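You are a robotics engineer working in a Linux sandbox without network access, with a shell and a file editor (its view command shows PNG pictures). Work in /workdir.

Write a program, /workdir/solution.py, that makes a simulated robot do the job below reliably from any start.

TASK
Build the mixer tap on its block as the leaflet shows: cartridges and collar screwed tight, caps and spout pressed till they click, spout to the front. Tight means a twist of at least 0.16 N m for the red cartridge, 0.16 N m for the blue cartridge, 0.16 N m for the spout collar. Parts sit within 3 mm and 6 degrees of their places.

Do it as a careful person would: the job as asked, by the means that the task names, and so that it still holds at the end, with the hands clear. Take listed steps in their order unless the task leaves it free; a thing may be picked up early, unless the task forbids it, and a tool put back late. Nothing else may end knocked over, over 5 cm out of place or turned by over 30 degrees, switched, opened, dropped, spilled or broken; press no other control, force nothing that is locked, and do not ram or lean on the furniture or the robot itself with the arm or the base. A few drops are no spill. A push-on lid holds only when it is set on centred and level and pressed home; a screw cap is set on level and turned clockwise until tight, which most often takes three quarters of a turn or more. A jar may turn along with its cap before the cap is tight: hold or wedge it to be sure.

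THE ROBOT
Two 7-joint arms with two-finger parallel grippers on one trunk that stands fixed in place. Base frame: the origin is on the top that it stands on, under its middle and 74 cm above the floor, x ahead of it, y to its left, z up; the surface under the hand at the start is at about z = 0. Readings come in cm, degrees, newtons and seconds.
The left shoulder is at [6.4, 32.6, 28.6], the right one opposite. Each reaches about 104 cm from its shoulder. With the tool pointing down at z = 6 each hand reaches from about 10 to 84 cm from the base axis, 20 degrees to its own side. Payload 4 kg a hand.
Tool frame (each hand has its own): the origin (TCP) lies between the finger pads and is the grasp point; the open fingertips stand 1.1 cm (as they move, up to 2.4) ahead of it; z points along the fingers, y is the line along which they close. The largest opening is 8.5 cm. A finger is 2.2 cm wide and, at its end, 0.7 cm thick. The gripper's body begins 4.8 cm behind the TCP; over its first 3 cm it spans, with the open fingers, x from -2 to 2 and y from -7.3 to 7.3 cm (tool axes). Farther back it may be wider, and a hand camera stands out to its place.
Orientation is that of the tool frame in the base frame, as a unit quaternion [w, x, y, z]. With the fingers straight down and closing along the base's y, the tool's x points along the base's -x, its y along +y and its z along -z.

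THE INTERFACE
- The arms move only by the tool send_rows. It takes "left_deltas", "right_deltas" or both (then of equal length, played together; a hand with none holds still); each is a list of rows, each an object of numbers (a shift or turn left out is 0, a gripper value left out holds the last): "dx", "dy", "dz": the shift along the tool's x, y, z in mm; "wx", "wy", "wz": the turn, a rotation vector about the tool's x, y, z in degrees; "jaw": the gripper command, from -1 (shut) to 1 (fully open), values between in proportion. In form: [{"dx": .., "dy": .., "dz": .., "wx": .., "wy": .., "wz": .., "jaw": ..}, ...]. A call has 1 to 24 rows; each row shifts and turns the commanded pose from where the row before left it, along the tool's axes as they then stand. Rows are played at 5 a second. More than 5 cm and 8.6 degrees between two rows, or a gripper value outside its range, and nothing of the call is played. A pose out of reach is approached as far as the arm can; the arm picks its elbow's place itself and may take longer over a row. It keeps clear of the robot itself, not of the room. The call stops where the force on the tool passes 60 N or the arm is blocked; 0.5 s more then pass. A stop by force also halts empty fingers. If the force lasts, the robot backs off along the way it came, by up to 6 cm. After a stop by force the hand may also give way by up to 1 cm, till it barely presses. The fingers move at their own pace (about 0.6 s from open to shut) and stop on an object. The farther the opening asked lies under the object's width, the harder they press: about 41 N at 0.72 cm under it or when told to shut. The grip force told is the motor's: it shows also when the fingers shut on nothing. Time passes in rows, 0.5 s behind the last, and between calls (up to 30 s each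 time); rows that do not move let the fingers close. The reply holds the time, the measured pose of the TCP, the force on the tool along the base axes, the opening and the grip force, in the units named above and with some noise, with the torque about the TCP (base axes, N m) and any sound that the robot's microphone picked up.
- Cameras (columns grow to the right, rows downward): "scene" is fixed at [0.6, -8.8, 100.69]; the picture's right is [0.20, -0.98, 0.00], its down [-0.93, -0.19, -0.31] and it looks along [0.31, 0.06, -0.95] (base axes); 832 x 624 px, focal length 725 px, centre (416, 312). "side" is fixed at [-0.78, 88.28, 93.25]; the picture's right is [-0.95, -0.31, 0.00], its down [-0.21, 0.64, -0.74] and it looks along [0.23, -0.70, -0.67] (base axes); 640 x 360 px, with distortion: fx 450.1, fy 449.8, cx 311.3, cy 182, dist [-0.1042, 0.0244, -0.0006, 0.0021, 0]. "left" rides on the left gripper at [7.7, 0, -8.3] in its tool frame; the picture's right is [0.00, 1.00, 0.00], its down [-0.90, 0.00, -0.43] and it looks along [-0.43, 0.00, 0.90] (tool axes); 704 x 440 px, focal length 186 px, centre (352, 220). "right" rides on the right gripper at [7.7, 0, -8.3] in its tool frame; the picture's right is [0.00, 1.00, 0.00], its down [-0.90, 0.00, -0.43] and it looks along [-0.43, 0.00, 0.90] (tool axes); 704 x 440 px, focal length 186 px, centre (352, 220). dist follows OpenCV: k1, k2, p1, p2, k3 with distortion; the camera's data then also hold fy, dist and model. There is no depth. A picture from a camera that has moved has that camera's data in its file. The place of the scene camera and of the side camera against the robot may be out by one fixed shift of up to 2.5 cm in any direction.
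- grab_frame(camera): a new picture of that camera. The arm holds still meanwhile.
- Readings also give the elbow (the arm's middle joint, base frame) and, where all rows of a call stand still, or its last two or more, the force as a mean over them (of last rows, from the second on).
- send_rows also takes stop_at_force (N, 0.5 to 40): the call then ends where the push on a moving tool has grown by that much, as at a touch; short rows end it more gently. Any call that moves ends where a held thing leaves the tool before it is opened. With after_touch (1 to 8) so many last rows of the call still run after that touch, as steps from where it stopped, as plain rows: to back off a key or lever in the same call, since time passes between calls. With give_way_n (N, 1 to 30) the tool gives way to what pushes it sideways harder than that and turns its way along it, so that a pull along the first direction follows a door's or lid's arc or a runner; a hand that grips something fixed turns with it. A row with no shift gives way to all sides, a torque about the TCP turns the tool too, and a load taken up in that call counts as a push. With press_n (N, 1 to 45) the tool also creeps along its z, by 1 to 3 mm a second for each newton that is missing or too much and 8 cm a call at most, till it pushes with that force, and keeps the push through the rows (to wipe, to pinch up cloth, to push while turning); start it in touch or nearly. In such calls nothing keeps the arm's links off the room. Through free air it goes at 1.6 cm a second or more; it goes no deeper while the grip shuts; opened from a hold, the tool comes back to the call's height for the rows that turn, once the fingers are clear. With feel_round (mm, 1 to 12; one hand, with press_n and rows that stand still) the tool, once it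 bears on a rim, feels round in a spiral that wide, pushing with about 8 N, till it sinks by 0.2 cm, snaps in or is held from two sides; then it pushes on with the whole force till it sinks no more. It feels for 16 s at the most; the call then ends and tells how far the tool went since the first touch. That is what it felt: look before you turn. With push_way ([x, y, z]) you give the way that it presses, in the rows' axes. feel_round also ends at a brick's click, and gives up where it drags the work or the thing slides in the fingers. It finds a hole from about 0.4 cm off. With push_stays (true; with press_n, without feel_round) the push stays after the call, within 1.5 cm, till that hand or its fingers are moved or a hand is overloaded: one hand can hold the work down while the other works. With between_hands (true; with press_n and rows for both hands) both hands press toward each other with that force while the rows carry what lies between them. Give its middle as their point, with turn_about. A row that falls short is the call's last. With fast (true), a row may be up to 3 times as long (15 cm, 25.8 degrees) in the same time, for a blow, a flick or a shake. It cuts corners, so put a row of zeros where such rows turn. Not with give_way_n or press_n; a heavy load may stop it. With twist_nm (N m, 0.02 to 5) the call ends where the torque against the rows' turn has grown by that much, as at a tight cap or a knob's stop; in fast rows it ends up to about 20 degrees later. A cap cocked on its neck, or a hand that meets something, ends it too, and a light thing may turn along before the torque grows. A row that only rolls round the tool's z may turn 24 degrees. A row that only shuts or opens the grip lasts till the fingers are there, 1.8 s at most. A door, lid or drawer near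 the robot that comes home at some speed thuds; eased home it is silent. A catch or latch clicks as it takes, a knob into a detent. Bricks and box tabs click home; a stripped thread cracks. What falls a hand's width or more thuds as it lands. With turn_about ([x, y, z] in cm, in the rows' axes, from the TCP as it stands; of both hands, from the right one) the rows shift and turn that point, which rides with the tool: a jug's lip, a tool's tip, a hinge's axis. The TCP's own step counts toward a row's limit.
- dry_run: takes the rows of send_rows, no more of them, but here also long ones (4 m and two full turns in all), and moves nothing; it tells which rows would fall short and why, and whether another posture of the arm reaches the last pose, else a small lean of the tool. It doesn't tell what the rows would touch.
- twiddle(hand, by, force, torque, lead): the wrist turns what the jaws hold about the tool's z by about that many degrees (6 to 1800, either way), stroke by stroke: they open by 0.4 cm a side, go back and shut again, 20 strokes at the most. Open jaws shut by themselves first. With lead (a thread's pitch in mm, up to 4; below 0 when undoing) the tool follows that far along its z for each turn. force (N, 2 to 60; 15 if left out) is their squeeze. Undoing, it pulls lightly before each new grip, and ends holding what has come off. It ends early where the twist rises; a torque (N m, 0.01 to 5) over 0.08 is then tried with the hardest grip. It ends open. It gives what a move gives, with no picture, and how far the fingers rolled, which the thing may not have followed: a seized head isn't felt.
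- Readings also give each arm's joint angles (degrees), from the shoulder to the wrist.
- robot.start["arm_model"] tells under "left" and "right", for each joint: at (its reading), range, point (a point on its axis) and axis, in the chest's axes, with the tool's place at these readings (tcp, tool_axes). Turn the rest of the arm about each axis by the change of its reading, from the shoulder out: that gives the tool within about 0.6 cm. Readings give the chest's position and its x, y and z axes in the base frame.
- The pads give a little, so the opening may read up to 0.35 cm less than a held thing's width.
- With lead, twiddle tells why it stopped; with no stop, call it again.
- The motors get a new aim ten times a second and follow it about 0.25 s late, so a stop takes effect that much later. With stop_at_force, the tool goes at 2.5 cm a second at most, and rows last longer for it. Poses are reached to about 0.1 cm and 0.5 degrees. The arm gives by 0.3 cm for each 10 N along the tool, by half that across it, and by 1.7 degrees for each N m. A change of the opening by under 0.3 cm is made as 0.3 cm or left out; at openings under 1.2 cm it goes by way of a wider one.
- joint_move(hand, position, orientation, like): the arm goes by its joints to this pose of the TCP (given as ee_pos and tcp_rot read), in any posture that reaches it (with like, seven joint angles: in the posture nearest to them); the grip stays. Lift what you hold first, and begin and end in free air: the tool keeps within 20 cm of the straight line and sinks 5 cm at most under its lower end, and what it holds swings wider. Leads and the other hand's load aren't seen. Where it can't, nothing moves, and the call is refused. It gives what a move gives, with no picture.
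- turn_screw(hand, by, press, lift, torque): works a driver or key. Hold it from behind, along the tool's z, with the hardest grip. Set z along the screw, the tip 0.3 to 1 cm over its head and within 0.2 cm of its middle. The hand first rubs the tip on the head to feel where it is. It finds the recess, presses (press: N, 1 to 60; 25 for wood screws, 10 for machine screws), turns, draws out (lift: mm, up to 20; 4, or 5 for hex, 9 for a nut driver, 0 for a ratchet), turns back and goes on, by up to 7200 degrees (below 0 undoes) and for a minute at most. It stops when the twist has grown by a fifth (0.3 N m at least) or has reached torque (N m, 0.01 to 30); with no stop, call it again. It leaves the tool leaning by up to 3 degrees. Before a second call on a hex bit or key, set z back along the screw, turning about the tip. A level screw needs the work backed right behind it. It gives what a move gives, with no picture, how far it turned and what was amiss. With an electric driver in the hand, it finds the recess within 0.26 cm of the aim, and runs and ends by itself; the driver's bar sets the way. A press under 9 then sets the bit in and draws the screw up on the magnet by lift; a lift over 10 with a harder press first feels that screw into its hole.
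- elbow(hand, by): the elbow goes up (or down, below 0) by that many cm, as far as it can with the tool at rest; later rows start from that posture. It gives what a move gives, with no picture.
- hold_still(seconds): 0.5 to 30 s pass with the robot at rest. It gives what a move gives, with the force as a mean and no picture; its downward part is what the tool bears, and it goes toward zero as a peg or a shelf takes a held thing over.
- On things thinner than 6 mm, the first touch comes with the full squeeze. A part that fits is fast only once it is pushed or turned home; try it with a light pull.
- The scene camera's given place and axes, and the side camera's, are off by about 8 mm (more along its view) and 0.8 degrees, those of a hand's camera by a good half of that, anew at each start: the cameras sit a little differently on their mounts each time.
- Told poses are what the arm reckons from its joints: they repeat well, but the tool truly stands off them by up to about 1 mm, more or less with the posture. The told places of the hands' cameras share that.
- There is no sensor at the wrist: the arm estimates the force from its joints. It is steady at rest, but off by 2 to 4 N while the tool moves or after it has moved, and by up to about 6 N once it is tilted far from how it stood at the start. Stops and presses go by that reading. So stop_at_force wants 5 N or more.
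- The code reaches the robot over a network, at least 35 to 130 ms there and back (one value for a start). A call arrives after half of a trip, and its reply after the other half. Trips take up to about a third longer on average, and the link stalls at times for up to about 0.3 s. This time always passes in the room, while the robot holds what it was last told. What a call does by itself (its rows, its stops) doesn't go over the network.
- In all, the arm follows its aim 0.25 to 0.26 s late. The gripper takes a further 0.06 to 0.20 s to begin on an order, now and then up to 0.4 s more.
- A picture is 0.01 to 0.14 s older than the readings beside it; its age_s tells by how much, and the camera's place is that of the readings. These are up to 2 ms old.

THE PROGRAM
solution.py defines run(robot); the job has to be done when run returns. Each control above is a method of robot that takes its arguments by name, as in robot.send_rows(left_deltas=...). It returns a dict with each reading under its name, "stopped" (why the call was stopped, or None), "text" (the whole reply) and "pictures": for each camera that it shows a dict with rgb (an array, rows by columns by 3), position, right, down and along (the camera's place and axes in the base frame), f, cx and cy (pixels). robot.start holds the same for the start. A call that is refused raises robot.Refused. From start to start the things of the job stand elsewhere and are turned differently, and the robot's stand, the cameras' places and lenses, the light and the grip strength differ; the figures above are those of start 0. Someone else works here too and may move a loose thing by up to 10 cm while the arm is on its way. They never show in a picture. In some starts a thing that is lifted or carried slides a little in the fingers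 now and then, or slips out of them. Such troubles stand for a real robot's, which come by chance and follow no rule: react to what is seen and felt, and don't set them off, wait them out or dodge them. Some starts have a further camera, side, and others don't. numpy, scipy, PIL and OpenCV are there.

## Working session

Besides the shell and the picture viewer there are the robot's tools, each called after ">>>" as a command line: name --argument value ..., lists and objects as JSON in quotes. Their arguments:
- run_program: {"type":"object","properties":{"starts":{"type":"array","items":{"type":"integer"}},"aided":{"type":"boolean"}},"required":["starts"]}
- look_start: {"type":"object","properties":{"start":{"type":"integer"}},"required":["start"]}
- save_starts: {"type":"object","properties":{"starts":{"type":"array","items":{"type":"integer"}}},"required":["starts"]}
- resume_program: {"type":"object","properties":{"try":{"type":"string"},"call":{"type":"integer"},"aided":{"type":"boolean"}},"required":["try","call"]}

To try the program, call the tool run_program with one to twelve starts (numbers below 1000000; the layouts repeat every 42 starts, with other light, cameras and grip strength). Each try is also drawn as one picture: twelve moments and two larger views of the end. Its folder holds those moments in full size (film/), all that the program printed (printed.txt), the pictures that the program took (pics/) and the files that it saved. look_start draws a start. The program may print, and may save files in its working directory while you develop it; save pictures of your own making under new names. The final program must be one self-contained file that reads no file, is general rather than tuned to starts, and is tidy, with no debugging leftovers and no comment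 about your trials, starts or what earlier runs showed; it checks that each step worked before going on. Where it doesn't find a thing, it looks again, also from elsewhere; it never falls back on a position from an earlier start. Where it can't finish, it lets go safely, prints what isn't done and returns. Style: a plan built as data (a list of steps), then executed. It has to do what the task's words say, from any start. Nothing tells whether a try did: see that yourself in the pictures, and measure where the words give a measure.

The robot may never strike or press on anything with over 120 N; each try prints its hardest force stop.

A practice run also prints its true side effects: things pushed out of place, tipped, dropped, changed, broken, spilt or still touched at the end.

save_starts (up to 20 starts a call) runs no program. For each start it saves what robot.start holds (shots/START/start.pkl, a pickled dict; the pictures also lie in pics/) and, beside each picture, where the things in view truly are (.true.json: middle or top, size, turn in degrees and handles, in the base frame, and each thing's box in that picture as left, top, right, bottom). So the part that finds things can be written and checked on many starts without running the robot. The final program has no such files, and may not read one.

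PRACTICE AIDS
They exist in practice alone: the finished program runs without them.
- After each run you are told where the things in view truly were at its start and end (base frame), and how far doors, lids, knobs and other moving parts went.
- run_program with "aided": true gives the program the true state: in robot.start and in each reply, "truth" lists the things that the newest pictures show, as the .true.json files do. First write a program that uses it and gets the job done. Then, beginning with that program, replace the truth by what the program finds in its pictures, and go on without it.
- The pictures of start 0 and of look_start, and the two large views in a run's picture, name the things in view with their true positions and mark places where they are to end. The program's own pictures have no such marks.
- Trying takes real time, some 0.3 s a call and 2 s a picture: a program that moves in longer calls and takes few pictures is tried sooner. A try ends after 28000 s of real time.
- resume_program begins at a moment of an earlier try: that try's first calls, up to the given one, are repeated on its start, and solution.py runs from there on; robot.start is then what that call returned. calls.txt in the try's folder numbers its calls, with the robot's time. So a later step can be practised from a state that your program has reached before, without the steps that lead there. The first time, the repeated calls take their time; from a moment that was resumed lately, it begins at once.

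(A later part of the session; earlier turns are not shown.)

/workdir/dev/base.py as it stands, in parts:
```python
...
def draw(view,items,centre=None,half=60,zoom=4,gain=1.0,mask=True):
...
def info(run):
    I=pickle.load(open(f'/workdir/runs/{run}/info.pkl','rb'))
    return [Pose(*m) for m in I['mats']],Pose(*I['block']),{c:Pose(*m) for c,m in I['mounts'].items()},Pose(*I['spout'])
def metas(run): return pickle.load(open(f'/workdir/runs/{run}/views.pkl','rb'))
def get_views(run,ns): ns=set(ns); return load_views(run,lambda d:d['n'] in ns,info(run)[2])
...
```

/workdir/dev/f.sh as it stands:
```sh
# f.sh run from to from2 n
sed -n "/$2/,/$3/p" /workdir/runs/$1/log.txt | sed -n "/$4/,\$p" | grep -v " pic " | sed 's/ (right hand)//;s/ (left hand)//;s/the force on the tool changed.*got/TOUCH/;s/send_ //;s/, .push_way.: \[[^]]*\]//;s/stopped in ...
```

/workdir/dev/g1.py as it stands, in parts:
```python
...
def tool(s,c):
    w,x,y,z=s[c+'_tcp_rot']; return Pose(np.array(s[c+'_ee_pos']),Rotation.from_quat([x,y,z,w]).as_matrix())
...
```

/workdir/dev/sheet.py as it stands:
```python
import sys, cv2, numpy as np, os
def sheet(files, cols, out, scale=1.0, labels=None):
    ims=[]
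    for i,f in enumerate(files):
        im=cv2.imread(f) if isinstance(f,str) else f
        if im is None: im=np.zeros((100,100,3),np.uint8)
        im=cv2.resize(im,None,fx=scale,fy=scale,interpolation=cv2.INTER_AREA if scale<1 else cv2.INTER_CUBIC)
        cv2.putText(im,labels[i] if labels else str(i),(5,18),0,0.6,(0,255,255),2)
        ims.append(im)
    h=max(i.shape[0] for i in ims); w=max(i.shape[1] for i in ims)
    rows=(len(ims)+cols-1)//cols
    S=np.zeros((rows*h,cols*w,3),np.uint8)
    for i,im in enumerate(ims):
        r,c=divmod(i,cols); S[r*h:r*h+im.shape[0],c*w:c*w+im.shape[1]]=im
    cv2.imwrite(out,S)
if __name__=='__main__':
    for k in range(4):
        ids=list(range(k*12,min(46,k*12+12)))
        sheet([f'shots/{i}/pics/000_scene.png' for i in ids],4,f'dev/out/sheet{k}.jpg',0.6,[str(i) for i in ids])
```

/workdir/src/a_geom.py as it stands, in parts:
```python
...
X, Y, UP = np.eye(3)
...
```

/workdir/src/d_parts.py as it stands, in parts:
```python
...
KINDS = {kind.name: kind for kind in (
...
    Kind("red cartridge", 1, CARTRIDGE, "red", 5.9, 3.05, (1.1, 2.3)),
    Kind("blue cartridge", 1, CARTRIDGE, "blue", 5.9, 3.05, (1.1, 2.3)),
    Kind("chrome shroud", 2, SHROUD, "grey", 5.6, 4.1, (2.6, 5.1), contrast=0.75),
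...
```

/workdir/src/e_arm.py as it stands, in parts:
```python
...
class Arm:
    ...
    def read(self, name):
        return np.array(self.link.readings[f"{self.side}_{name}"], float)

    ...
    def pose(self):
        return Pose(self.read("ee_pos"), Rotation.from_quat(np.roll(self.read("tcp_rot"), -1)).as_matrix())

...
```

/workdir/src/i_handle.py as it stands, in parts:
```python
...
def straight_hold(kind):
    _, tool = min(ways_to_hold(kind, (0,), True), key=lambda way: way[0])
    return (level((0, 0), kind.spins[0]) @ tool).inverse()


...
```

```bash
cd /workdir && for r in 034_start15 035_start22 035_start41 035_start56 034_start9; do echo $r; awk '/^take/{k=$2" "$3; p=0; s=""} /^take chrome/{p=1} p&&/^[0-9]/&&match($0,/ o [0-9.]+ [0-9]+/){split(substr($0,RSTART,RLENGTH),a," "); if(a[3]>2) s=s" "a[2]"/"a[3]; else if(s!=""){print "  ",s,($0~/left the tool/?"SLIP":""); p=0}}' runs/$r/log.txt | cut -c1-130; done
```

```text
034_start15
    4.0/21 4.0/21 4.0/21 4.0/21 4.0/21 4.0/21 4.0/21 4.0/21 4.0/21 4.0/22 4.0/21 4.0/21 
    3.95/22 3.95/21 3.95/21 3.95/22 SLIP
    4.0/22 4.0/21 4.0/21 4.0/21 4.0/21 4.0/22 
    4.03/28 4.03/28 4.03/28 4.03/28 4.03/29 4.03/28 4.03/28 4.03/28 
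035_start22
    4.08/24 4.08/24 4.08/24 4.08/24 4.08/24 4.08/25 4.08/24 4.08/25 4.08/24 4.08/25 4.08/24 
    3.96/18 3.96/18 3.96/18 3.96/18 3.96/19 3.96/18 
    3.96/21 3.96/22 3.96/21 3.96/21 3.96/21 3.96/22 
    4.08/24 4.08/24 SLIP
    4.0/24 4.0/24 4.0/24 4.0/24 4.0/24 4.0/25 4.0/24 
    4.08/27 4.08/28 4.08/27 4.08/27 4.08/27 4.08/27 4.08/27 4.08/26 4.08/27 4.08/27 
035_start41
    3.95/25 3.95/25 SLIP
    3.95/25 3.95/26 3.95/25 3.95/25 3.95/25 3.95/25 
    3.95/25 3.95/25 3.95/25 3.95/25 3.95/25 3.95/25 3.95/25 3.95/25 3.95/25 3.95/25 
    4.08/31 4.08/31 4.08/31 4.08/31 4.08/31 4.08/31 4.08/31 4.08/31 
    4.01/31 4.01/31 4.01/31 4.01/31 4.01/31 4.01/31 4.01/31 
    4.05/31 4.05/31 4.05/31 4.05/31 4.05/31 4.05/31 4.05/31 4.05/31 
035_start56
    4.03/28 4.03/28 4.03/29 4.03/27 4.03/28 4.03/28 4.03/28 
    4.09/28 4.09/28 4.09/29 4.09/28 4.09/28 4.09/28 4.09/28 4.09/29 4.09/28 
    4.09/28 3.48/21 3.48/21 3.48/21 3.48/21 3.48/21 SLIP
    4.09/28 4.09/28 4.09/29 4.09/28 4.09/28 4.09/28 4.09/28 4.09/28 4.09/28 4.09/28 
034_start9
    3.94/26 3.94/25 3.94/25 3.94/25 3.94/26 3.94/26 3.94/26 
    3.94/25 3.94/26 3.94/26 3.94/25 3.94/26 3.94/25 3.94/25 
    4.08/32 4.08/32 4.08/32 4.08/32 4.08/32 4.08/33 4.08/32 4.08/32 4.08/32 4.08/32 4.08/32 4.08/32 
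    4.01/29 3.94/28 3.94/29 3.94/29 3.94/28 3.94/29 3.94/29 3.94/28 
    4.08/32 4.08/32 4.08/32 4.08/32 4.08/32 4.08/33 4.08/32 4.08/33 
```

```bash
cd /workdir && cat > dev/e16.py <<'E'
exec(open('/workdir/dev/base.py').read())
ims=[]
for run,tag in (('035_start37','over spout'),('035_start41','over spout'),('035_start16','over spout')):
    D=[d for d in metas(run) if d['tag']==tag][:1]
    for v in get_views(run,[d['n'] for d in D]):
        k=KINDS[tag[5:]]; pose=v.tool@straight_hold(k)
        ims.append(draw(v,[(k.pieces,pose)],pose(5*UP),(70,95),3,1.3,False))
cv2.imwrite('dev/out/a.png',np.hstack(ims))
E
python3 dev/e16.py
```

```text
(no output)
```

View /workdir/dev/out/a.png

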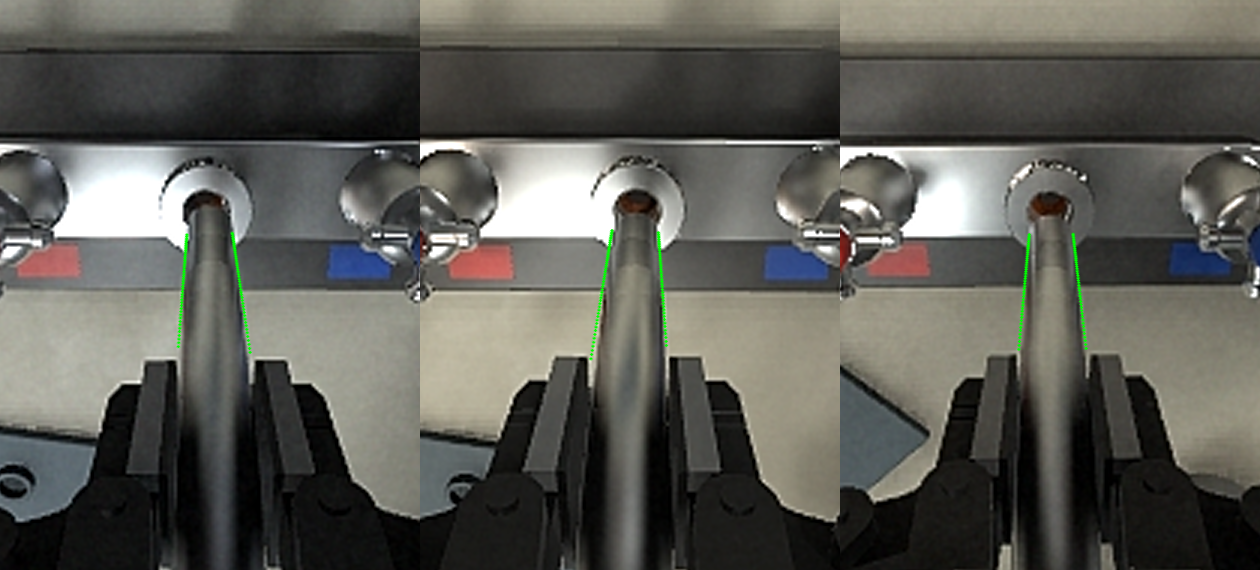

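```bash
cd /workdir && cat > dev/e16.py <<'E'
exec(open('/workdir/dev/base.py').read())
ims=[]
run='035_start37'
D=[d for d in metas(run) if d['tag'] in('spout','take spout')]
print([(d['n'],d['tag']) for d in D][:9])
sp=info(run)[3]
for v in get_views(run,[D[k]['n'] for k in (0,4,5,7)]):
    ims.append(draw(v,[],sp(5*UP),(80,100),2,1.3,False))
cv2.imwrite('dev/out/a.png',np.hstack(ims))
E
python3 dev/e16.py; W=140 sh dev/f.sh 035_start37 "STEP spout spout t 2028" "END" "STEP" 16
```

```text
[(921, 'spout'), (923, 'spout'), (927, 'spout'), (931, 'take spout'), (1006, 'spout'), (1008, 'spout'), (1012, 'spout'), (1016, 'take spout'), (1021, 'spout')]
STEP spout spout cpu 150
996 r  [43.41, -48.55, 22.24] F [-0.5, 0.3, -0.2] o 1.79 39 
SET DOWN spout
997 r  [43.38, -48.52, 22.71] F [-1.2, 0.5, 0.4] o 1.79 39 
998 r joint  [44.49, -48.72, 22.73] F [-0.1, 0.1, -0.3] o 1.79 39 
999 r  [44.47, -48.65, 19.75] F [-0.2, -0.8, 0.4] o 1.79 39 
1000 r {'saf': 7} [44.51, -48.67, 14.3] F [1.1, -0.5, 1.4] o 1.79 40 
  lowered to 1.07 asked 1.0
1001 r  [44.45, -48.62, 14.22] F [-0.9, 0.1, 2.0] o 2.72 0 
1002 r  [44.48, -48.6, 22.8] F [-0.6, -0.5, 2.2] o 2.72 0 
1003 r  [44.48, -48.61, 22.81] F [-0.8, -0.4, 2.1] o 1.54 0 
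1004 r joint  [32.53, -53.58, 21.21] F [-1.0, 0.7, 1.1] o 1.54 0 
1005 r  [32.55, -53.57, 19.74] F [0.7, -1.1, 1.4] o 1.54 0 
1007 r joint  [47.0, -56.87, 17.77] F [-1.9, -0.7, 0.8] o 1.54 0 
1009 r  [46.93, -56.8, 22.19] F [-0.7, -0.7, -0.5] o 1.54 0 
1010 r joint  [38.68, -39.71, 22.18] F [-0.5, -0.7, 1.9] o 1.54 0 
```

View /workdir/dev/out/a.png

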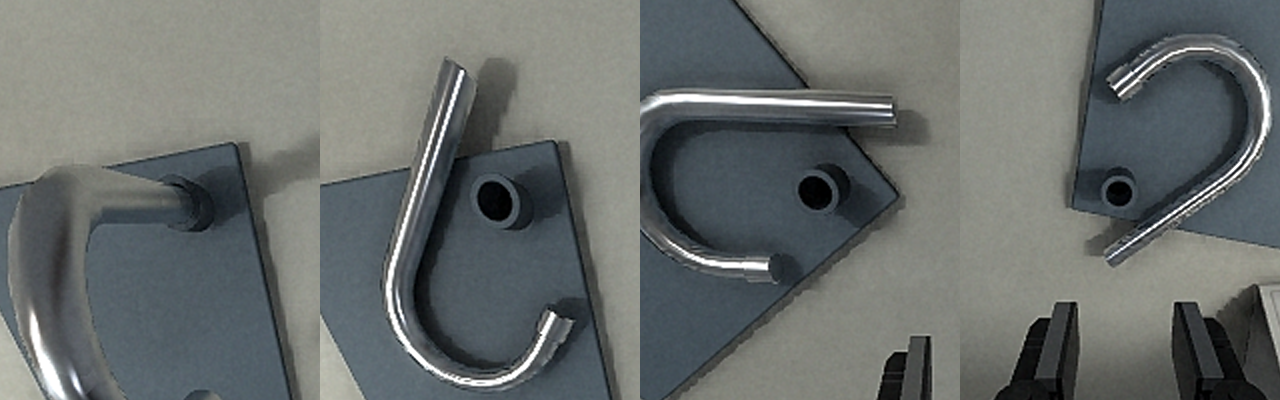

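```bash
cd /workdir && wc -l src/*.py && cat src/j_fit.py src/k_plan.py
```

```text
   107 src/a_geom.py
   338 src/b_vision.py
   159 src/c_station.py
   101 src/d_parts.py
   159 src/d_search.py
   192 src/e_arm.py
   115 src/f_room.py
   199 src/g_bench.py
   202 src/g_stock.py
   105 src/h_grip.py
   166 src/i_handle.py
   216 src/j_fit.py
    90 src/k_plan.py
  2149 total


# ----------------------------------------------------------------------------------------------
# Fitting parts
# ----------------------------------------------------------------------------------------------

LEAD, TIGHT = 1.5, 0.35     # the threads' pitch in mm, and the twist in N m that they are given
FORCES = (8, 18, 28, 37, 45, 52)


@dataclass
class Step:
    part: str
    socket: str
    fit: callable
    enter: float          # the height of the part's foot as it first meets what it goes into or onto,
    rests: float          # when it has gone as far as it goes by itself,
    home: float           # and when it is in place
    spins: tuple = ANY    # the turns against the block in which it may end
    pitches: tuple = (0,)

    def __str__(self):
        return f"{self.part} ({self.socket} socket)"

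    @property
    def kind(self):
        return KINDS[self.part]

    @property
    def top(self):
        """The height at which the fingertips bear on the fitted part, or on the rim above it."""
        return max(self.home + (2.72 if self.kind.pieces is CARTRIDGE else self.kind.height), SOCKETS[self.socket][2])

    def place(self, arm, spin, z):
        return arm.block @ Pose(at_height(SOCKETS[self.socket], z), turn(UP, spin))

    def deepest(self, hold):
        """How low the part's foot can be brought before the fingertips would meet the socket's rim."""
        tips = hold.inverse()([[x, 0, tip_reach(self.kind.width)] for x in (-1.1, 1.1)])[:, 2].min()
        return max(self.home, SOCKETS[self.socket][2] + 0.1 - tips) if self.kind.width < 3.4 else self.home


def seats(bench, arm, step, hold):
    """The turns in which the arm has room to fit a part so held. For a thread: the turns of a whole stroke, in order."""
    low, balls, rim = step.deepest(hold), hand_balls(step.kind.width + 2), arm.block(SOCKETS[step.socket])
    solids = [solid for solid in bench.solids(arm) if isinstance(solid, Slab) or not around(rim, 3)(solid.frame.p)]
    tools = [step.place(arm, spin, low) @ hold.inverse() for spin in step.spins]
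    found = []
    for spin, tool, room in zip(step.spins, tools, hand_gaps(tools, balls, near(solids, rim, 40))):
        angles = arm.posture(tool)
        if angles is None or angles[2] and step.fit is screw_on:
            continue
        if (room > 0.3 and arm.posture(tool.shifted((step.enter - low + 7) * UP)) is not None
                and gaps(arm_balls(arm, angles, WRIST), solids).min() > 1):
            found.append((angles[6], spin, room))
    if step.fit is not screw_on:
        return [spin for roll, spin, room in sorted(found, key=lambda seat: abs(seat[0] - arm.angles[6]) / 90 + abs(seat[0]) / 120 - min(seat[2], 2))]
    found.sort()
    strokes = [found[k:k + count] for count in range(16, 5, -1) for k in range(len(found) - count + 1)
               if found[k + count - 1][0] - found[k][0] < 10 * count - 5]
    return [spin for _, spin, _ in min(strokes, key=lambda stroke: abs(stroke[0][0] + stroke[-1][0]) - 400 * len(stroke), default=[])]


def check_hold(arm, view):
    """Sees that the part still sits between the fingers as it was taken."""
    kind, pose, (x, y, _) = arm.load.kind, view.tool @ arm.hold, view.tool.R.T
    places, shifts = pose.p - np.outer(np.arange(0, min(kind.height, 3.5), 0.25), UP), np.outer(np.arange(-1.2, 1.21, 0.04), x)
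    scores = scan(kind.pieces, [view], places, np.tile(pose.R, (len(places), 1, 1)), shifts, spacing=0.15)
    scores[0, norm(shifts) < 0.25] *= 1.5
    slid, cell = np.unravel_index(scores.argmax(), scores.shape)
    found = refine(kind.pieces, Pose(places[slid] + shifts[cell], pose.R), [view], [[*0.15 * x, 0, 0, 0], [*0.03 * y, 0, 0, 0], [0, 0, 0, *y]])
    if slid or norm(found.p - pose.p) > 0.27 or agreement(kind.pieces, found, [view]) < 0.13:
        raise Trouble(f"the {kind.name} has slid in the fingers")


def check_socket(bench, arm, step, view):
    """Follows the block, which may have crept under the work on it or been moved."""
    fitted = [piece for part in bench.parts if part.fitted for piece in part.pieces]
    screens = placed(arm.load.kind.pieces, view.tool @ arm.hold) + placed(BODY[1:2], arm.block) + fitted
    block = refine(MARKS, arm.block, [view], (0.2, 0.2, 0, 0, 0, 0.3), screens)
    if agreement(MARKS, block, [view], screens) < 0.25 or norm(block.p - arm.block.p) > 0.35:
        bench.follow_block(arm)
        return False
    rim = offset(*arm.block(SOCKETS[step.socket]))
    if not near(fitted, rim.p + 0.2 * UP, 0.4):
        found = refine([RINGS[step.socket]], rim, [view], (0.2, 0.2, 0, 0, 0, 0), screens, spacing=0.1)
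        arm.block = arm.block.shifted(0.5 * (found.p - rim.p))
    return True


def line_up(bench, arm, step):
    """Brings the part to just over its place, and returns the turns that suit it."""
    for _ in range(3):
        spins = seats(bench, arm, step, arm.hold)
        if not spins:
            break
        bench.go(arm, step.place(arm, spins[0], step.enter + 3) @ arm.hold.inverse())
        view = arm.look()
        if step.kind is not SPOUT:
            check_hold(arm, view)
        if check_socket(bench, arm, step, view):
            unhindered(arm.home_in(step.place(arm, spins[0], step.enter + 0.5) @ arm.hold.inverse()))
            return spins
    raise Trouble(f"the {step.part} can't be brought over its place")


def leave(arm, step, spin):
    let_go(arm, step.place(arm, spin, step.home), fitted=True)


def press_top(arm, step, forces, enough=None, tips=1.2):
    """Presses on the fitted part with the fingertips, harder each time till that is enough; tells whether the part is down."""
    def excess():
        return arm.pose.p[2] - tip_reach(tips) - step.top

    arm.jaws(tips)
    over = at_height(arm.block(SOCKETS[step.socket]), step.top + tip_reach(tips) + step.rests - step.home + 1.5)
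    arm.home_in(Pose(over, swing(arm.aim.axis, -UP) @ arm.aim.R))
    arm.feel_down(excess() + 0.4, 0.25)
    for force in forces if excess() > -0.3 else ():
        arm.press(force)
        if enough() if enough else excess() < 0.08:
            break
    down = -0.3 < excess() < 0.2
    arm.rise(4)
    return down


def lies_in_bore(bench, arm, step):
    """Whether the step's part shows at its depth in the socket. The look also pins the socket down."""
    rim = arm.block(SOCKETS[step.socket])
    views = [view for side in (-2.4, 2.4) for view in bench.look_from([arm], rim + side * arm.block.R[:, 1] + 11 * UP, rim, (0, -15, -30))]
    ring = refine([RINGS[step.socket]], offset(*rim), views, (0.2, 0.2, 0.1, 0, 0, 0), spacing=0.1)
    screens, arm.block = placed([RINGS[step.socket]], ring), arm.block.shifted(0.8 * at_height(ring.p - rim, 0))
    pose = refine(step.kind.pieces, ring.shifted((step.home - rim[2]) * UP), views, (0.1, 0.1, 0.05, 0, 0, 0), screens, (2, 1.5, 1))
    coloured = step.kind.paint in HUES
    return paint_score(step.kind, pose, views, screens) > 0 if coloured else agreement(step.kind.pieces, pose, views, screens) > 0.27


def settles(bench, arm, step):
    """Whether the step's part lies in the bore, if need be after a tap on the mouth."""
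    if lies_in_bore(bench, arm, step):
        return True
    hold = straight_hold(step.kind)
    for spin in seats(bench, arm, step, hold)[:1]:
        bench.go(arm, step.place(arm, spin, step.enter + 3) @ hold.inverse())
        press_top(arm, step, FORCES[:2], tips=step.kind.width - 1.3)
    return lies_in_bore(bench, arm, step)


def enters(arm, step, spin):
    """Lowers the part into the mouth bit by bit and keeps it centred; tells whether it gets there without bearing on the rim."""
    forces = []
    for z in (step.enter + 0.28, *np.linspace(step.enter + 0.12, max(step.deepest(arm.hold), step.enter - 0.27), 6)):
        goal = step.place(arm, spin, z) @ arm.hold.inverse()
        unhindered(arm.glide(Pose(at_height(arm.aim.p + 0.5 * (goal.p - arm.pose.p), goal.p[2]), goal.R)))
        forces.append(arm.read("contact_force")[2])
        if forces[-1] > max(forces[:3]) + 1.6:
            return False
    return True


def drop_in(bench, arm, step):
    """Starts the part in the bore and lets it sink. It would cock if let go on the rim, so one that stays up is lifted off again."""
    spin, part = line_up(bench, arm, step)[0], arm.load
    if not enters(arm, step, spin):
        raise Trouble(f"the {step.part} does not go into the bore")
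    arm.jaws(step.kind.width + 0.8)
    arm.shut_on(step.kind)
    if arm.gripping:
        raise Trouble(f"the {step.part} has stayed on the rim")
    leave(arm, step, spin)
    if not settles(bench, arm, step):
        bench.parts.remove(part)
        raise (Trouble if turns_up(bench, step.kind, part.pose.p, SURE) else Lost)(f"the {step.part} does not lie in its socket")


def press_on(bench, arm, step):
    spin = line_up(bench, arm, step)[0]
    lower_to(arm, step.rests - 0.05, 0.35)
    leave(arm, step, spin)
    if not press_top(arm, step, FORCES):
        raise Lost(f"the {step.part} does not go home")


def click_on(bench, arm, step):
    def clicked():
        return arm.link.clicks > clicks

    spin, clicks = line_up(bench, arm, step)[0], arm.link.clicks
    lower_to(arm, step.home, step.rests - step.home + 0.3)
    for force in FORCES if step.kind is SPOUT else FORCES[1:2]:
        if not clicked():
            arm.press(force)
    leave(arm, step, spin)
    if not clicked() and step.kind is not SPOUT:
        press_top(arm, step, FORCES[2:], clicked)
    if not clicked():
        raise Lost(f"the {step.part} has not clicked")


def screw_on(bench, arm, step):
    """Turns the part down stroke by stroke, till a fresh grip too finds it tight."""
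    spins = line_up(bench, arm, step)
    lower_to(arm, step.home, step.rests - step.home + 0.2)
    start, stroke, tight = arm.aim, 10 * (len(spins) - 1), 0
    for _ in range(2200 // stroke):
        reply = arm.finish(arm.link.call("twiddle", hand=arm.side, by=stroke, torque=TIGHT, lead=LEAD))
        tight = tight + 1 if "torque asked" in reply["text"] else 0
        arm.roll(wrap(bearing(arm.aim.R[:, 0]) - bearing(start.R[:, 0]) + 90) - 90)
        arm.glide(Pose(at_height(start.p, arm.aim.p[2]), start.R))
        if tight == 2:
            break
    leave(arm, step, 0)
    if tight < 2 or not press_top(arm, step, FORCES[:1]):
        raise Lost(f"the {step.part} does not screw down")


# ----------------------------------------------------------------------------------------------
# The plan
# ----------------------------------------------------------------------------------------------

SQUARE, FRONT, SLIGHT, LEANING = (0, 90, 180, 270), (-90,), (0, 10, -10), (0, 10, -10, 20, -20)
PLAN = [
    Step("inlet filter", "red", drop_in, 7.2, 4.0, 4.0, pitches=LEANING),
    Step("inlet filter", "blue", drop_in, 7.2, 4.0, 4.0, pitches=LEANING),
    Step("valve seal", "red", drop_in, 7.2, 5.2, 5.2, pitches=SLIGHT),
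    Step("valve seal", "blue", drop_in, 7.2, 5.2, 5.2, pitches=SLIGHT),
    Step("red cartridge", "red", screw_on, 7.2, 6.75, 6.35),
    Step("blue cartridge", "blue", screw_on, 7.2, 6.75, 6.35),
    Step("chrome shroud", "red", press_on, 12.2, 4.0, 4.0),
    Step("chrome shroud", "blue", press_on, 12.2, 4.0, 4.0),
    Step("cross handle", "red", press_on, 12.2, 9.6, 9.6, SQUARE),
    Step("cross handle", "blue", press_on, 12.2, 9.6, 9.6, SQUARE),
    Step("red index cap", "red", click_on, 12.2, 11.6, 11.4),
    Step("blue index cap", "blue", click_on, 12.2, 11.6, 11.4),
    Step("spout seal", "spout", drop_in, 6.6, 4.0, 4.0, pitches=SLIGHT),
    Step("spout bush", "spout", press_on, 6.6, 6.25, 5.0),
    Step("spout collar", "spout", screw_on, 6.6, 5.85, 5.4),
    Step("spout", "spout", click_on, 7.3, 5.15, 4.0, FRONT, (0, 8, -8, 15, -15)),
]


def free_hands(bench):
    """After a mishap: sets down what is still held, and looks for what has fallen. Returns the arm and the place
    of a fall after which the part does not show."""
    for arm in bench.working:
        part, place = arm.load, arm.pose.p
        if part and arm.gripping:
            arm.rise(max(13.5 - foot(arm), 1) if part.kind is not SPOUT else max(9 - foot(arm), 1))
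            set_down(bench, arm, bench.working)
        elif part or arm.opening > NARROW + 0.3:
            arm.load = None
            if part:
                bench.parts.remove(part)
                arm.jaws(part.kind.width + 0.8)
            arm.rise(np.clip(CEILING - place[2], 1, 9))
            arm.jaws(NARROW)
            if part and not turns_up(bench, part.kind, place):
                return arm, place
    return None, None


def attempt(bench, step):
    """A part that has fallen over its socket may have landed on it or in it."""
    arm, place = free_hands(bench)
    if arm and around(place, 4)(bench.block(SOCKETS[step.socket])):
        if step.fit is drop_in:
            if settles(bench, arm, step):
                return bench.parts.append(Part(step.kind, step.place(arm, 0, step.home), fitted=True))
        elif retake(bench, arm, step, step.rests):
            return step.fit(bench, arm, step)
    step.fit(bench, fetch(bench, step), step)


def persist(what, action, *arguments):
    for tries_left in reversed(range(10)):
        try:
            return action(*arguments)
        except Trouble as trouble:
            if isinstance(trouble, Lost) or not tries_left:
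                raise
            print(f"{what}: {trouble}; trying again")


def run(robot):
    bench, to_do = Bench(robot), list(PLAN)
    try:
        bench.find_station()
        for arm in sorted(bench.arms, key=lambda arm: middle_of(bench.mats).inverse()(arm.shoulder)[0]):
            persist("getting ready", bench.make_ready, arm)
        for arm in bench.working:
            persist("viewing the block", bench.gauge, arm)
        persist("viewing the mats", survey, bench)
        while to_do:
            persist(to_do[0], attempt, bench, to_do[0])
            to_do.pop(0)
            bench.dead_ends.clear()
        print("The tap is built.")
    except Trouble as trouble:
        print(f"Stopped: {trouble}. Not done:", "; ".join(map(str, to_do)))
        with suppress(Trouble):
            persist("letting go", free_hands, bench)
    for arm in bench.working:
        with suppress(Trouble):
            bench.rest(arm)
```

```bash
cd /workdir && cat src/i_handle.py && cat src/d_parts.py
```

```text
# ----------------------------------------------------------------------------------------------
# Taking parts up and setting them down
# ----------------------------------------------------------------------------------------------

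def take(bench, part, grip):
    arm, kind = grip.arm, part.kind
    bench.grips_tried.append(grip.tool)
    bench.go(arm, grip.tool.shifted(grip.way))
    arm.jaws(grip.opening)
    shift, clear = sighted(kind, part.pose, arm.look(), near(backdrop(bench, but=part), part.middle, 12))
    shift = shift * (kind is not SPOUT)
    if clear < 0.12 or norm(shift) > 0.4:
        raise Trouble(f"the {kind.name} is not where it was seen")
    grip.tool, part.pose = grip.tool.shifted(0.5 * shift), part.pose.shifted(0.5 * shift)
    if arm.feel(grip.tool, 0.35) and norm(arm.pose.p - grip.tool.p) > 0.15:
        raise Trouble(f"the fingers met something beside the {kind.name}")
    arm.shut_on(kind)
    if not arm.gripping or abs(arm.opening - kind.width) > 0.4:
        arm.jaws(grip.opening)
        raise Trouble(f"the fingers did not shut on the {kind.name}")
    arm.load, part.held = part, True
    arm.hold = grip.hold.shifted(arm.pose.inverse()(grip.tool.p) * [1, 0, 1])
    unhindered(arm.nudge(max(kind.headroom, 4.5) * unit(grip.way), 1.0))
    if not arm.gripping:
        raise Trouble(f"the {kind.name} has slipped")


def sighted(kind, pose, view, screens):
    """By how much a view shows a part shifted on the level, and how clearly it shows it there."""
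    shifts = grid(0.9, 0.07)
    scores = scan(kind.pieces, [view], pose.p[None], pose.R[None], shifts, screens, 0.15)[0]
    shift = shifts[(scores * np.where(norm(shifts) < 0.25, 1.4, 1)).argmax()]
    found = refine(kind.pieces, pose.shifted(shift), [view], (0.2, 0.2, 0, 0, 0, 0), screens, (1.5, 1, 1))
    return found.p - pose.p, agreement(kind.pieces, found, [view], screens)


def foot(arm):
    return (arm.pose @ arm.hold).p[2]


def lower_to(arm, z, slack):
    """Lowers the part till its foot is within the slack of this height; feels for the way where it is held up."""
    arm.feel_down(foot(arm) - z, 0.25)
    for width in (3, 6):
        if foot(arm) > z + slack:
            arm.press(8, 2, feel_round=width)
            arm.feel_down(foot(arm) - z)
    if foot(arm) > z + slack:
        raise Trouble(f"the {arm.load.kind.name} does not go into its place")


def let_go(arm, pose, fitted=False):
    """Opens the fingers a little and draws them up and off the part, which ends in this pose."""
    part = arm.load
    arm.jaws(max(part.kind.width + 0.8, arm.opening))
    arm.load, part.held, part.pose, part.fitted = None, False, pose, fitted
    arm.rise(part.kind.headroom + 0.3)
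    arm.jaws(NARROW)


def spare_places(bench, part, takers):
    """Free places, other than the part's own, from which one of these arms can take it straight from above; the best first."""
    station = middle_of(bench.mats)
    half = norm(bench.mats[0].p - station.p) + MAT.half[1]
    places = station([[x, y, 0] for x in np.arange(-24, 14, 2.0) for y in np.arange(-half, half, 2.0)])
    solids = [solid for solid in bench.solids(but=part) if not is_ground(solid)]
    room = np.min([solid.distance(places + 1.5 * UP) for solid in solids] + [norm(places - blot) - 2 for blot in bench.blots]
                  + [norm(places - part.middle)], axis=0)
    leeway = np.min([solid.distance(places + 14 * UP) for solid in solids if solid.corners()[:, 2].max() > 13], axis=0)
    edge = np.min([np.abs(replace(slab, low=-50, high=50).distance(places)) for slab in bench.surfaces[:2]], axis=0)
    reach = np.min([np.abs(norm((places - arm.shoulder)[:, :2]) - 45) for arm in takers], axis=0)
    order = np.argsort(reach / 8 - np.minimum(room, 8) - np.minimum(leeway, 16) / 2)
    return [at_height(places[k], bench.floor(places[k])) for k in order if room[k] > 5 and edge[k] > 3.2 and reach[k] < 19]


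def landing(bench, arm, part, hold, places, standing):
    """The pose of the tool in which a part so held is set down to stand or to lie at one of the places, or None."""
    kind, solids = part.kind, bench.solids(arm, but=part)
    upright = np.degrees(np.arctan2(hold.axis[0], -hold.axis[2]))
    balls = hand_balls(kind.width + 0.8)
    for lean in range(0, kind.lean + 1, 10) if standing else (90,):
        pitch = upright - (np.clip(upright, -lean, lean) if standing else np.copysign(lean, upright))
        turns = [tool_axes(yaw, pitch) for yaw in range(0, 360, 20)]
        rise = underside(kind, turns[0] @ hold.R) + 0.05
        tools = [Pose(rise * UP - R @ hold(kind.height / 2 * UP), R) for R in turns]
        if (carried(balls, tools[0]) @ [0, 0, 1, -1]).min() < 0.1 or abs(pitch) > 72:
            continue
        for place in places[:60:3]:
            room = np.min([hand_gaps(tools, balls, [solid for solid in near(solids, place, 40) if not is_ground(solid)], place + z * UP) for z in (0, 4, 9)], axis=0)
            for k in np.argsort(-np.minimum(room, 4), kind="stable"):
                tool = tools[k].shifted(place)
                if room[k] > 1.5 and can_leave(bench, arm, tool, solids) and hand_gaps([tool], balls, solids)[0] > 0.05:
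                    return tool


def set_down(bench, arm, takers):
    """Stands the part in the hand on a spare place, or else lays it there. The spout goes back into its holder."""
    part, places = arm.load, spare_places(bench, arm.load, takers)
    if part.kind is SPOUT:
        bench.go(arm, part.pose.shifted((HOLDER.high + 2.5) * UP) @ arm.hold.inverse())
        lower_to(arm, part.pose.p[2], 1.5)
        return let_go(arm, part.pose)
    tool = landing(bench, arm, part, arm.hold, places, True) or landing(bench, arm, part, arm.hold, places, False)
    if tool is None:
        raise NoWay(f"there is no place for the {part.kind.name}")
    bench.go(arm, tool.shifted((part.kind.headroom - 1) * UP))
    arm.feel(tool.shifted(-0.05 * UP), 0.3)
    pose = tool @ arm.hold
    middle = pose(part.kind.height / 2 * UP)
    part.merit = max(part.merit, 2 * SURE)
    let_go(arm, Pose(at_height(middle, bench.floor(middle)), swing(pose.axis, UP) @ pose.R) if pose.axis[2] > 0.5 else pose)


def best_grip(bench, part, pitches, for_fitting, suits):
    """A grip by the nearest arm that has a good one."""
    grips = []
    for arm in bench.by_distance(part.middle):
        grips += filter(None, [choose_grip(bench, arm, part, pitches, for_fitting, lambda hold: suits(arm, hold))])
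        if grips and grips[-1].cost < 1.8:
            break
    return min(grips, key=lambda grip: grip.cost, default=None)


def rearrange(bench, part, takers):
    """Moves a part that lies or stands badly to a spare place, upright if it can; else moves a neighbour away."""
    places = spare_places(bench, part, takers)
    for each in sorted(bench.loose, key=lambda other: norm(other.middle - part.middle))[:4]:
        pitches = [pitch for pitch in range(-170, 181, 10) if abs(abs(pitch) - each.tilt) < 46]
        for standing in (True, False)[:0 if each.kind is SPOUT else 1 if each.tilt < 60 else 2]:
            grip = best_grip(bench, each, pitches, False, lambda arm, hold: landing(bench, arm, each, hold, places, standing))
            if grip:
                take(bench, each, grip)
                return set_down(bench, grip.arm, takers)
    raise Trouble(f"there is no way to take the {part.kind.name}")


def straight_hold(kind):
    _, tool = min(ways_to_hold(kind, (0,), True), key=lambda way: way[0])
    return (level((0, 0), kind.spins[0]) @ tool).inverse()


def fetch(bench, step):
    """Returns the arm that has taken the step's part so that it can fit it."""
    takers = [arm for arm in bench.working if seats(bench, arm, step, straight_hold(step.kind))] or bench.working
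    for _ in range(6):
        part = locate(bench, step.kind)
        grip = part.tilt < 3 and best_grip(bench, part, step.pitches, True, lambda arm, hold: seats(bench, arm, step, hold))
        if grip:
            take(bench, part, grip)
            return grip.arm
        rearrange(bench, part, takers)
    raise Trouble(f"the {step.part} can't be taken as it has to be")


def retake(bench, arm, step, z):
    """Takes a part up again that has fallen onto its socket."""
    hold = straight_hold(step.kind)
    for spin in seats(bench, arm, step, hold)[:1]:
        part = Part(step.kind, step.place(arm, spin, z))
        try:
            take(bench, part, Grip(arm, part.pose @ hold.inverse(), hold, step.kind.width + 1.3, step.kind.headroom * UP, 0))
        finally:
            bench.parts += [part] if part.held else []
    return arm.load is not None


# ----------------------------------------------------------------------------------------------
# The parts. Each shape stands on the origin of its frame.
# ----------------------------------------------------------------------------------------------

ANY = tuple(range(0, 360, 10))


@dataclass(eq=False)
class Kind:
    name: str
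    count: int
    pieces: list
    paint: str            # the colour of its first piece
    height: float
    width: float          # the opening with which the fingers hold it
    band: tuple           # the heights between which they hold it
    reversible: bool = False
    spins: tuple = ANY
    contrast: float = 1.0

    @property
    def round(self):
        return len(self.spins) > 4

    @property
    def squeeze(self):
        """By how much the opening asked lies under its width."""
        return 0.22 * self.width if "seal" in self.name else 0.8

    @property
    def headroom(self):
        """How far the fingers rise from their hold to be clear of it."""
        return max(3.5, self.height - self.band[0] + 1.8)

    @property
    def lean(self):
        """From how far off upright it falls back onto its foot."""
        return 0 if self.height > 2 else 30 if self.reversible and self.round else 10

    @property
    def radius(self):
        return max(norm(piece.frame(piece.high * UP)[:2]) + piece.radius * abs(piece.frame.axis[2]) for piece in self.pieces)


def spout_pieces(stem=11.0, bend=5.17, radius=0.92):
    arch = [[bend - bend * np.cos(a), 0, stem + bend * np.sin(a)] for a in np.linspace(0, np.pi, 11)]
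    return [Tube(radius, 3.0, stem, 0, ""), Tube(radius, 0, 3.0, 0, ""), *(rod(a, b, radius) for a, b in zip(arch, arch[1:])),
            Tube(radius, 9.55, stem, 0, "", offset(2 * bend)), Tube(1.08, 8.0, 9.55, 0, "low high", offset(2 * bend))]


def handle_pieces():
    ways = [heading(a) for a in range(0, 360, 90)]
    return [Tube(1.1, 0, 1.8, 0.4), *(rod(1.1 * way + 0.9 * UP, 2.25 * way + 0.9 * UP, 0.32, "", 0.6) for way in ways),
            *(rod(2.25 * way + 0.9 * UP, 2.72 * way + 0.9 * UP, 0.49, "low high", 0.4) for way in ways)]


FILTER = [Tube(0.94, 0.89, 1.18), Tube(0.94, 0.02, 0.31), Tube(0.85, 0.31, 0.89, 0, "")]
CARTRIDGE = [Tube(1.23, 2.33, 2.86), Tube(0.93, 0, 0.95), Tube(1.51, 0.95, 2.33), Tube(0.36, 2.86, 5.87)]
SHROUD = [Tube(1.8, 5.15, 5.42, 0, "high"), Tube(0.46, 5.58, 5.6, 0, "high"), Tube(2.03, 0.3, 5.15, 0, "", shows=0.45),
          Tube(2.2, 0, 0.3, 1.8, "low", shows=0.55)]
CAP = [Tube(1.03, 0.6, 1.02, 0, "high"), Tube(1.02, 0, 0.6, 0.4, "low")]
COLLAR = [Tube(2.1, 1.4, 1.9, 1.0, "high"), Tube(2.1, 0, 1.4, 1.65, "low", shows=0.5)]
KINDS = {kind.name: kind for kind in (
    Kind("inlet filter", 2, FILTER, "light", 1.2, 1.9, (0.5, 1.2), True, contrast=0.88),
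    Kind("valve seal", 2, [Tube(0.94, 0, 0.99, 0.38)], "black", 1.0, 1.9, (0.39, 1.0), True),
    Kind("red cartridge", 1, CARTRIDGE, "red", 5.9, 3.05, (1.1, 2.3)),
    Kind("blue cartridge", 1, CARTRIDGE, "blue", 5.9, 3.05, (1.1, 2.3)),
    Kind("chrome shroud", 2, SHROUD, "grey", 5.6, 4.1, (2.6, 5.1), contrast=0.75),
    Kind("cross handle", 2, handle_pieces(), "grey", 1.8, 3.35, (0.25, 1.4), True, (45, 135, 225, 315), 0.72),
    Kind("red index cap", 1, CAP, "red", 1.3, 2.1, (0.3, 1.1)),
    Kind("blue index cap", 1, CAP, "blue", 1.3, 2.1, (0.3, 1.1)),
    Kind("spout seal", 1, [Tube(1.2, 0, 0.99, 0.54)], "orange", 1.0, 2.4, (0.39, 1.0), True),
    Kind("spout bush", 1, [Tube(1.21, 0, 1.59, 0.9)], "light", 1.6, 2.4, (0.7, 1.6), True),
    Kind("spout collar", 1, COLLAR, "grey", 1.9, 4.1, (0.8, 1.9)),
)}
SPOUT = KINDS["spout"] = Kind("spout", 1, spout_pieces(), "grey", 17.1, 1.85, (10.7, 13.0), False, (0, 180))
HOLDER, HOLDER_PLACE = Tube(1.35, 0.0, 3.0, 0.95), (11.5, -6.0, MAT.high)
CUPS = [Tube(1.4, 0.0, 0.9, 1.02, frame=offset(-3.5, y, MAT.high)) for y in (-5.5, 5.5)]


@dataclass(eq=False)
class Part:
    kind: Kind
    pose: Pose
    merit: float = 0.0
    held: bool = False
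    fitted: bool = False

    @property
    def pieces(self):
        return placed(self.kind.pieces, self.pose)

    @property
    def middle(self):
        return self.pose(self.kind.height / 2 * UP)

    @property
    def tilt(self):
        return angle_between(self.pose.axis, UP)
```

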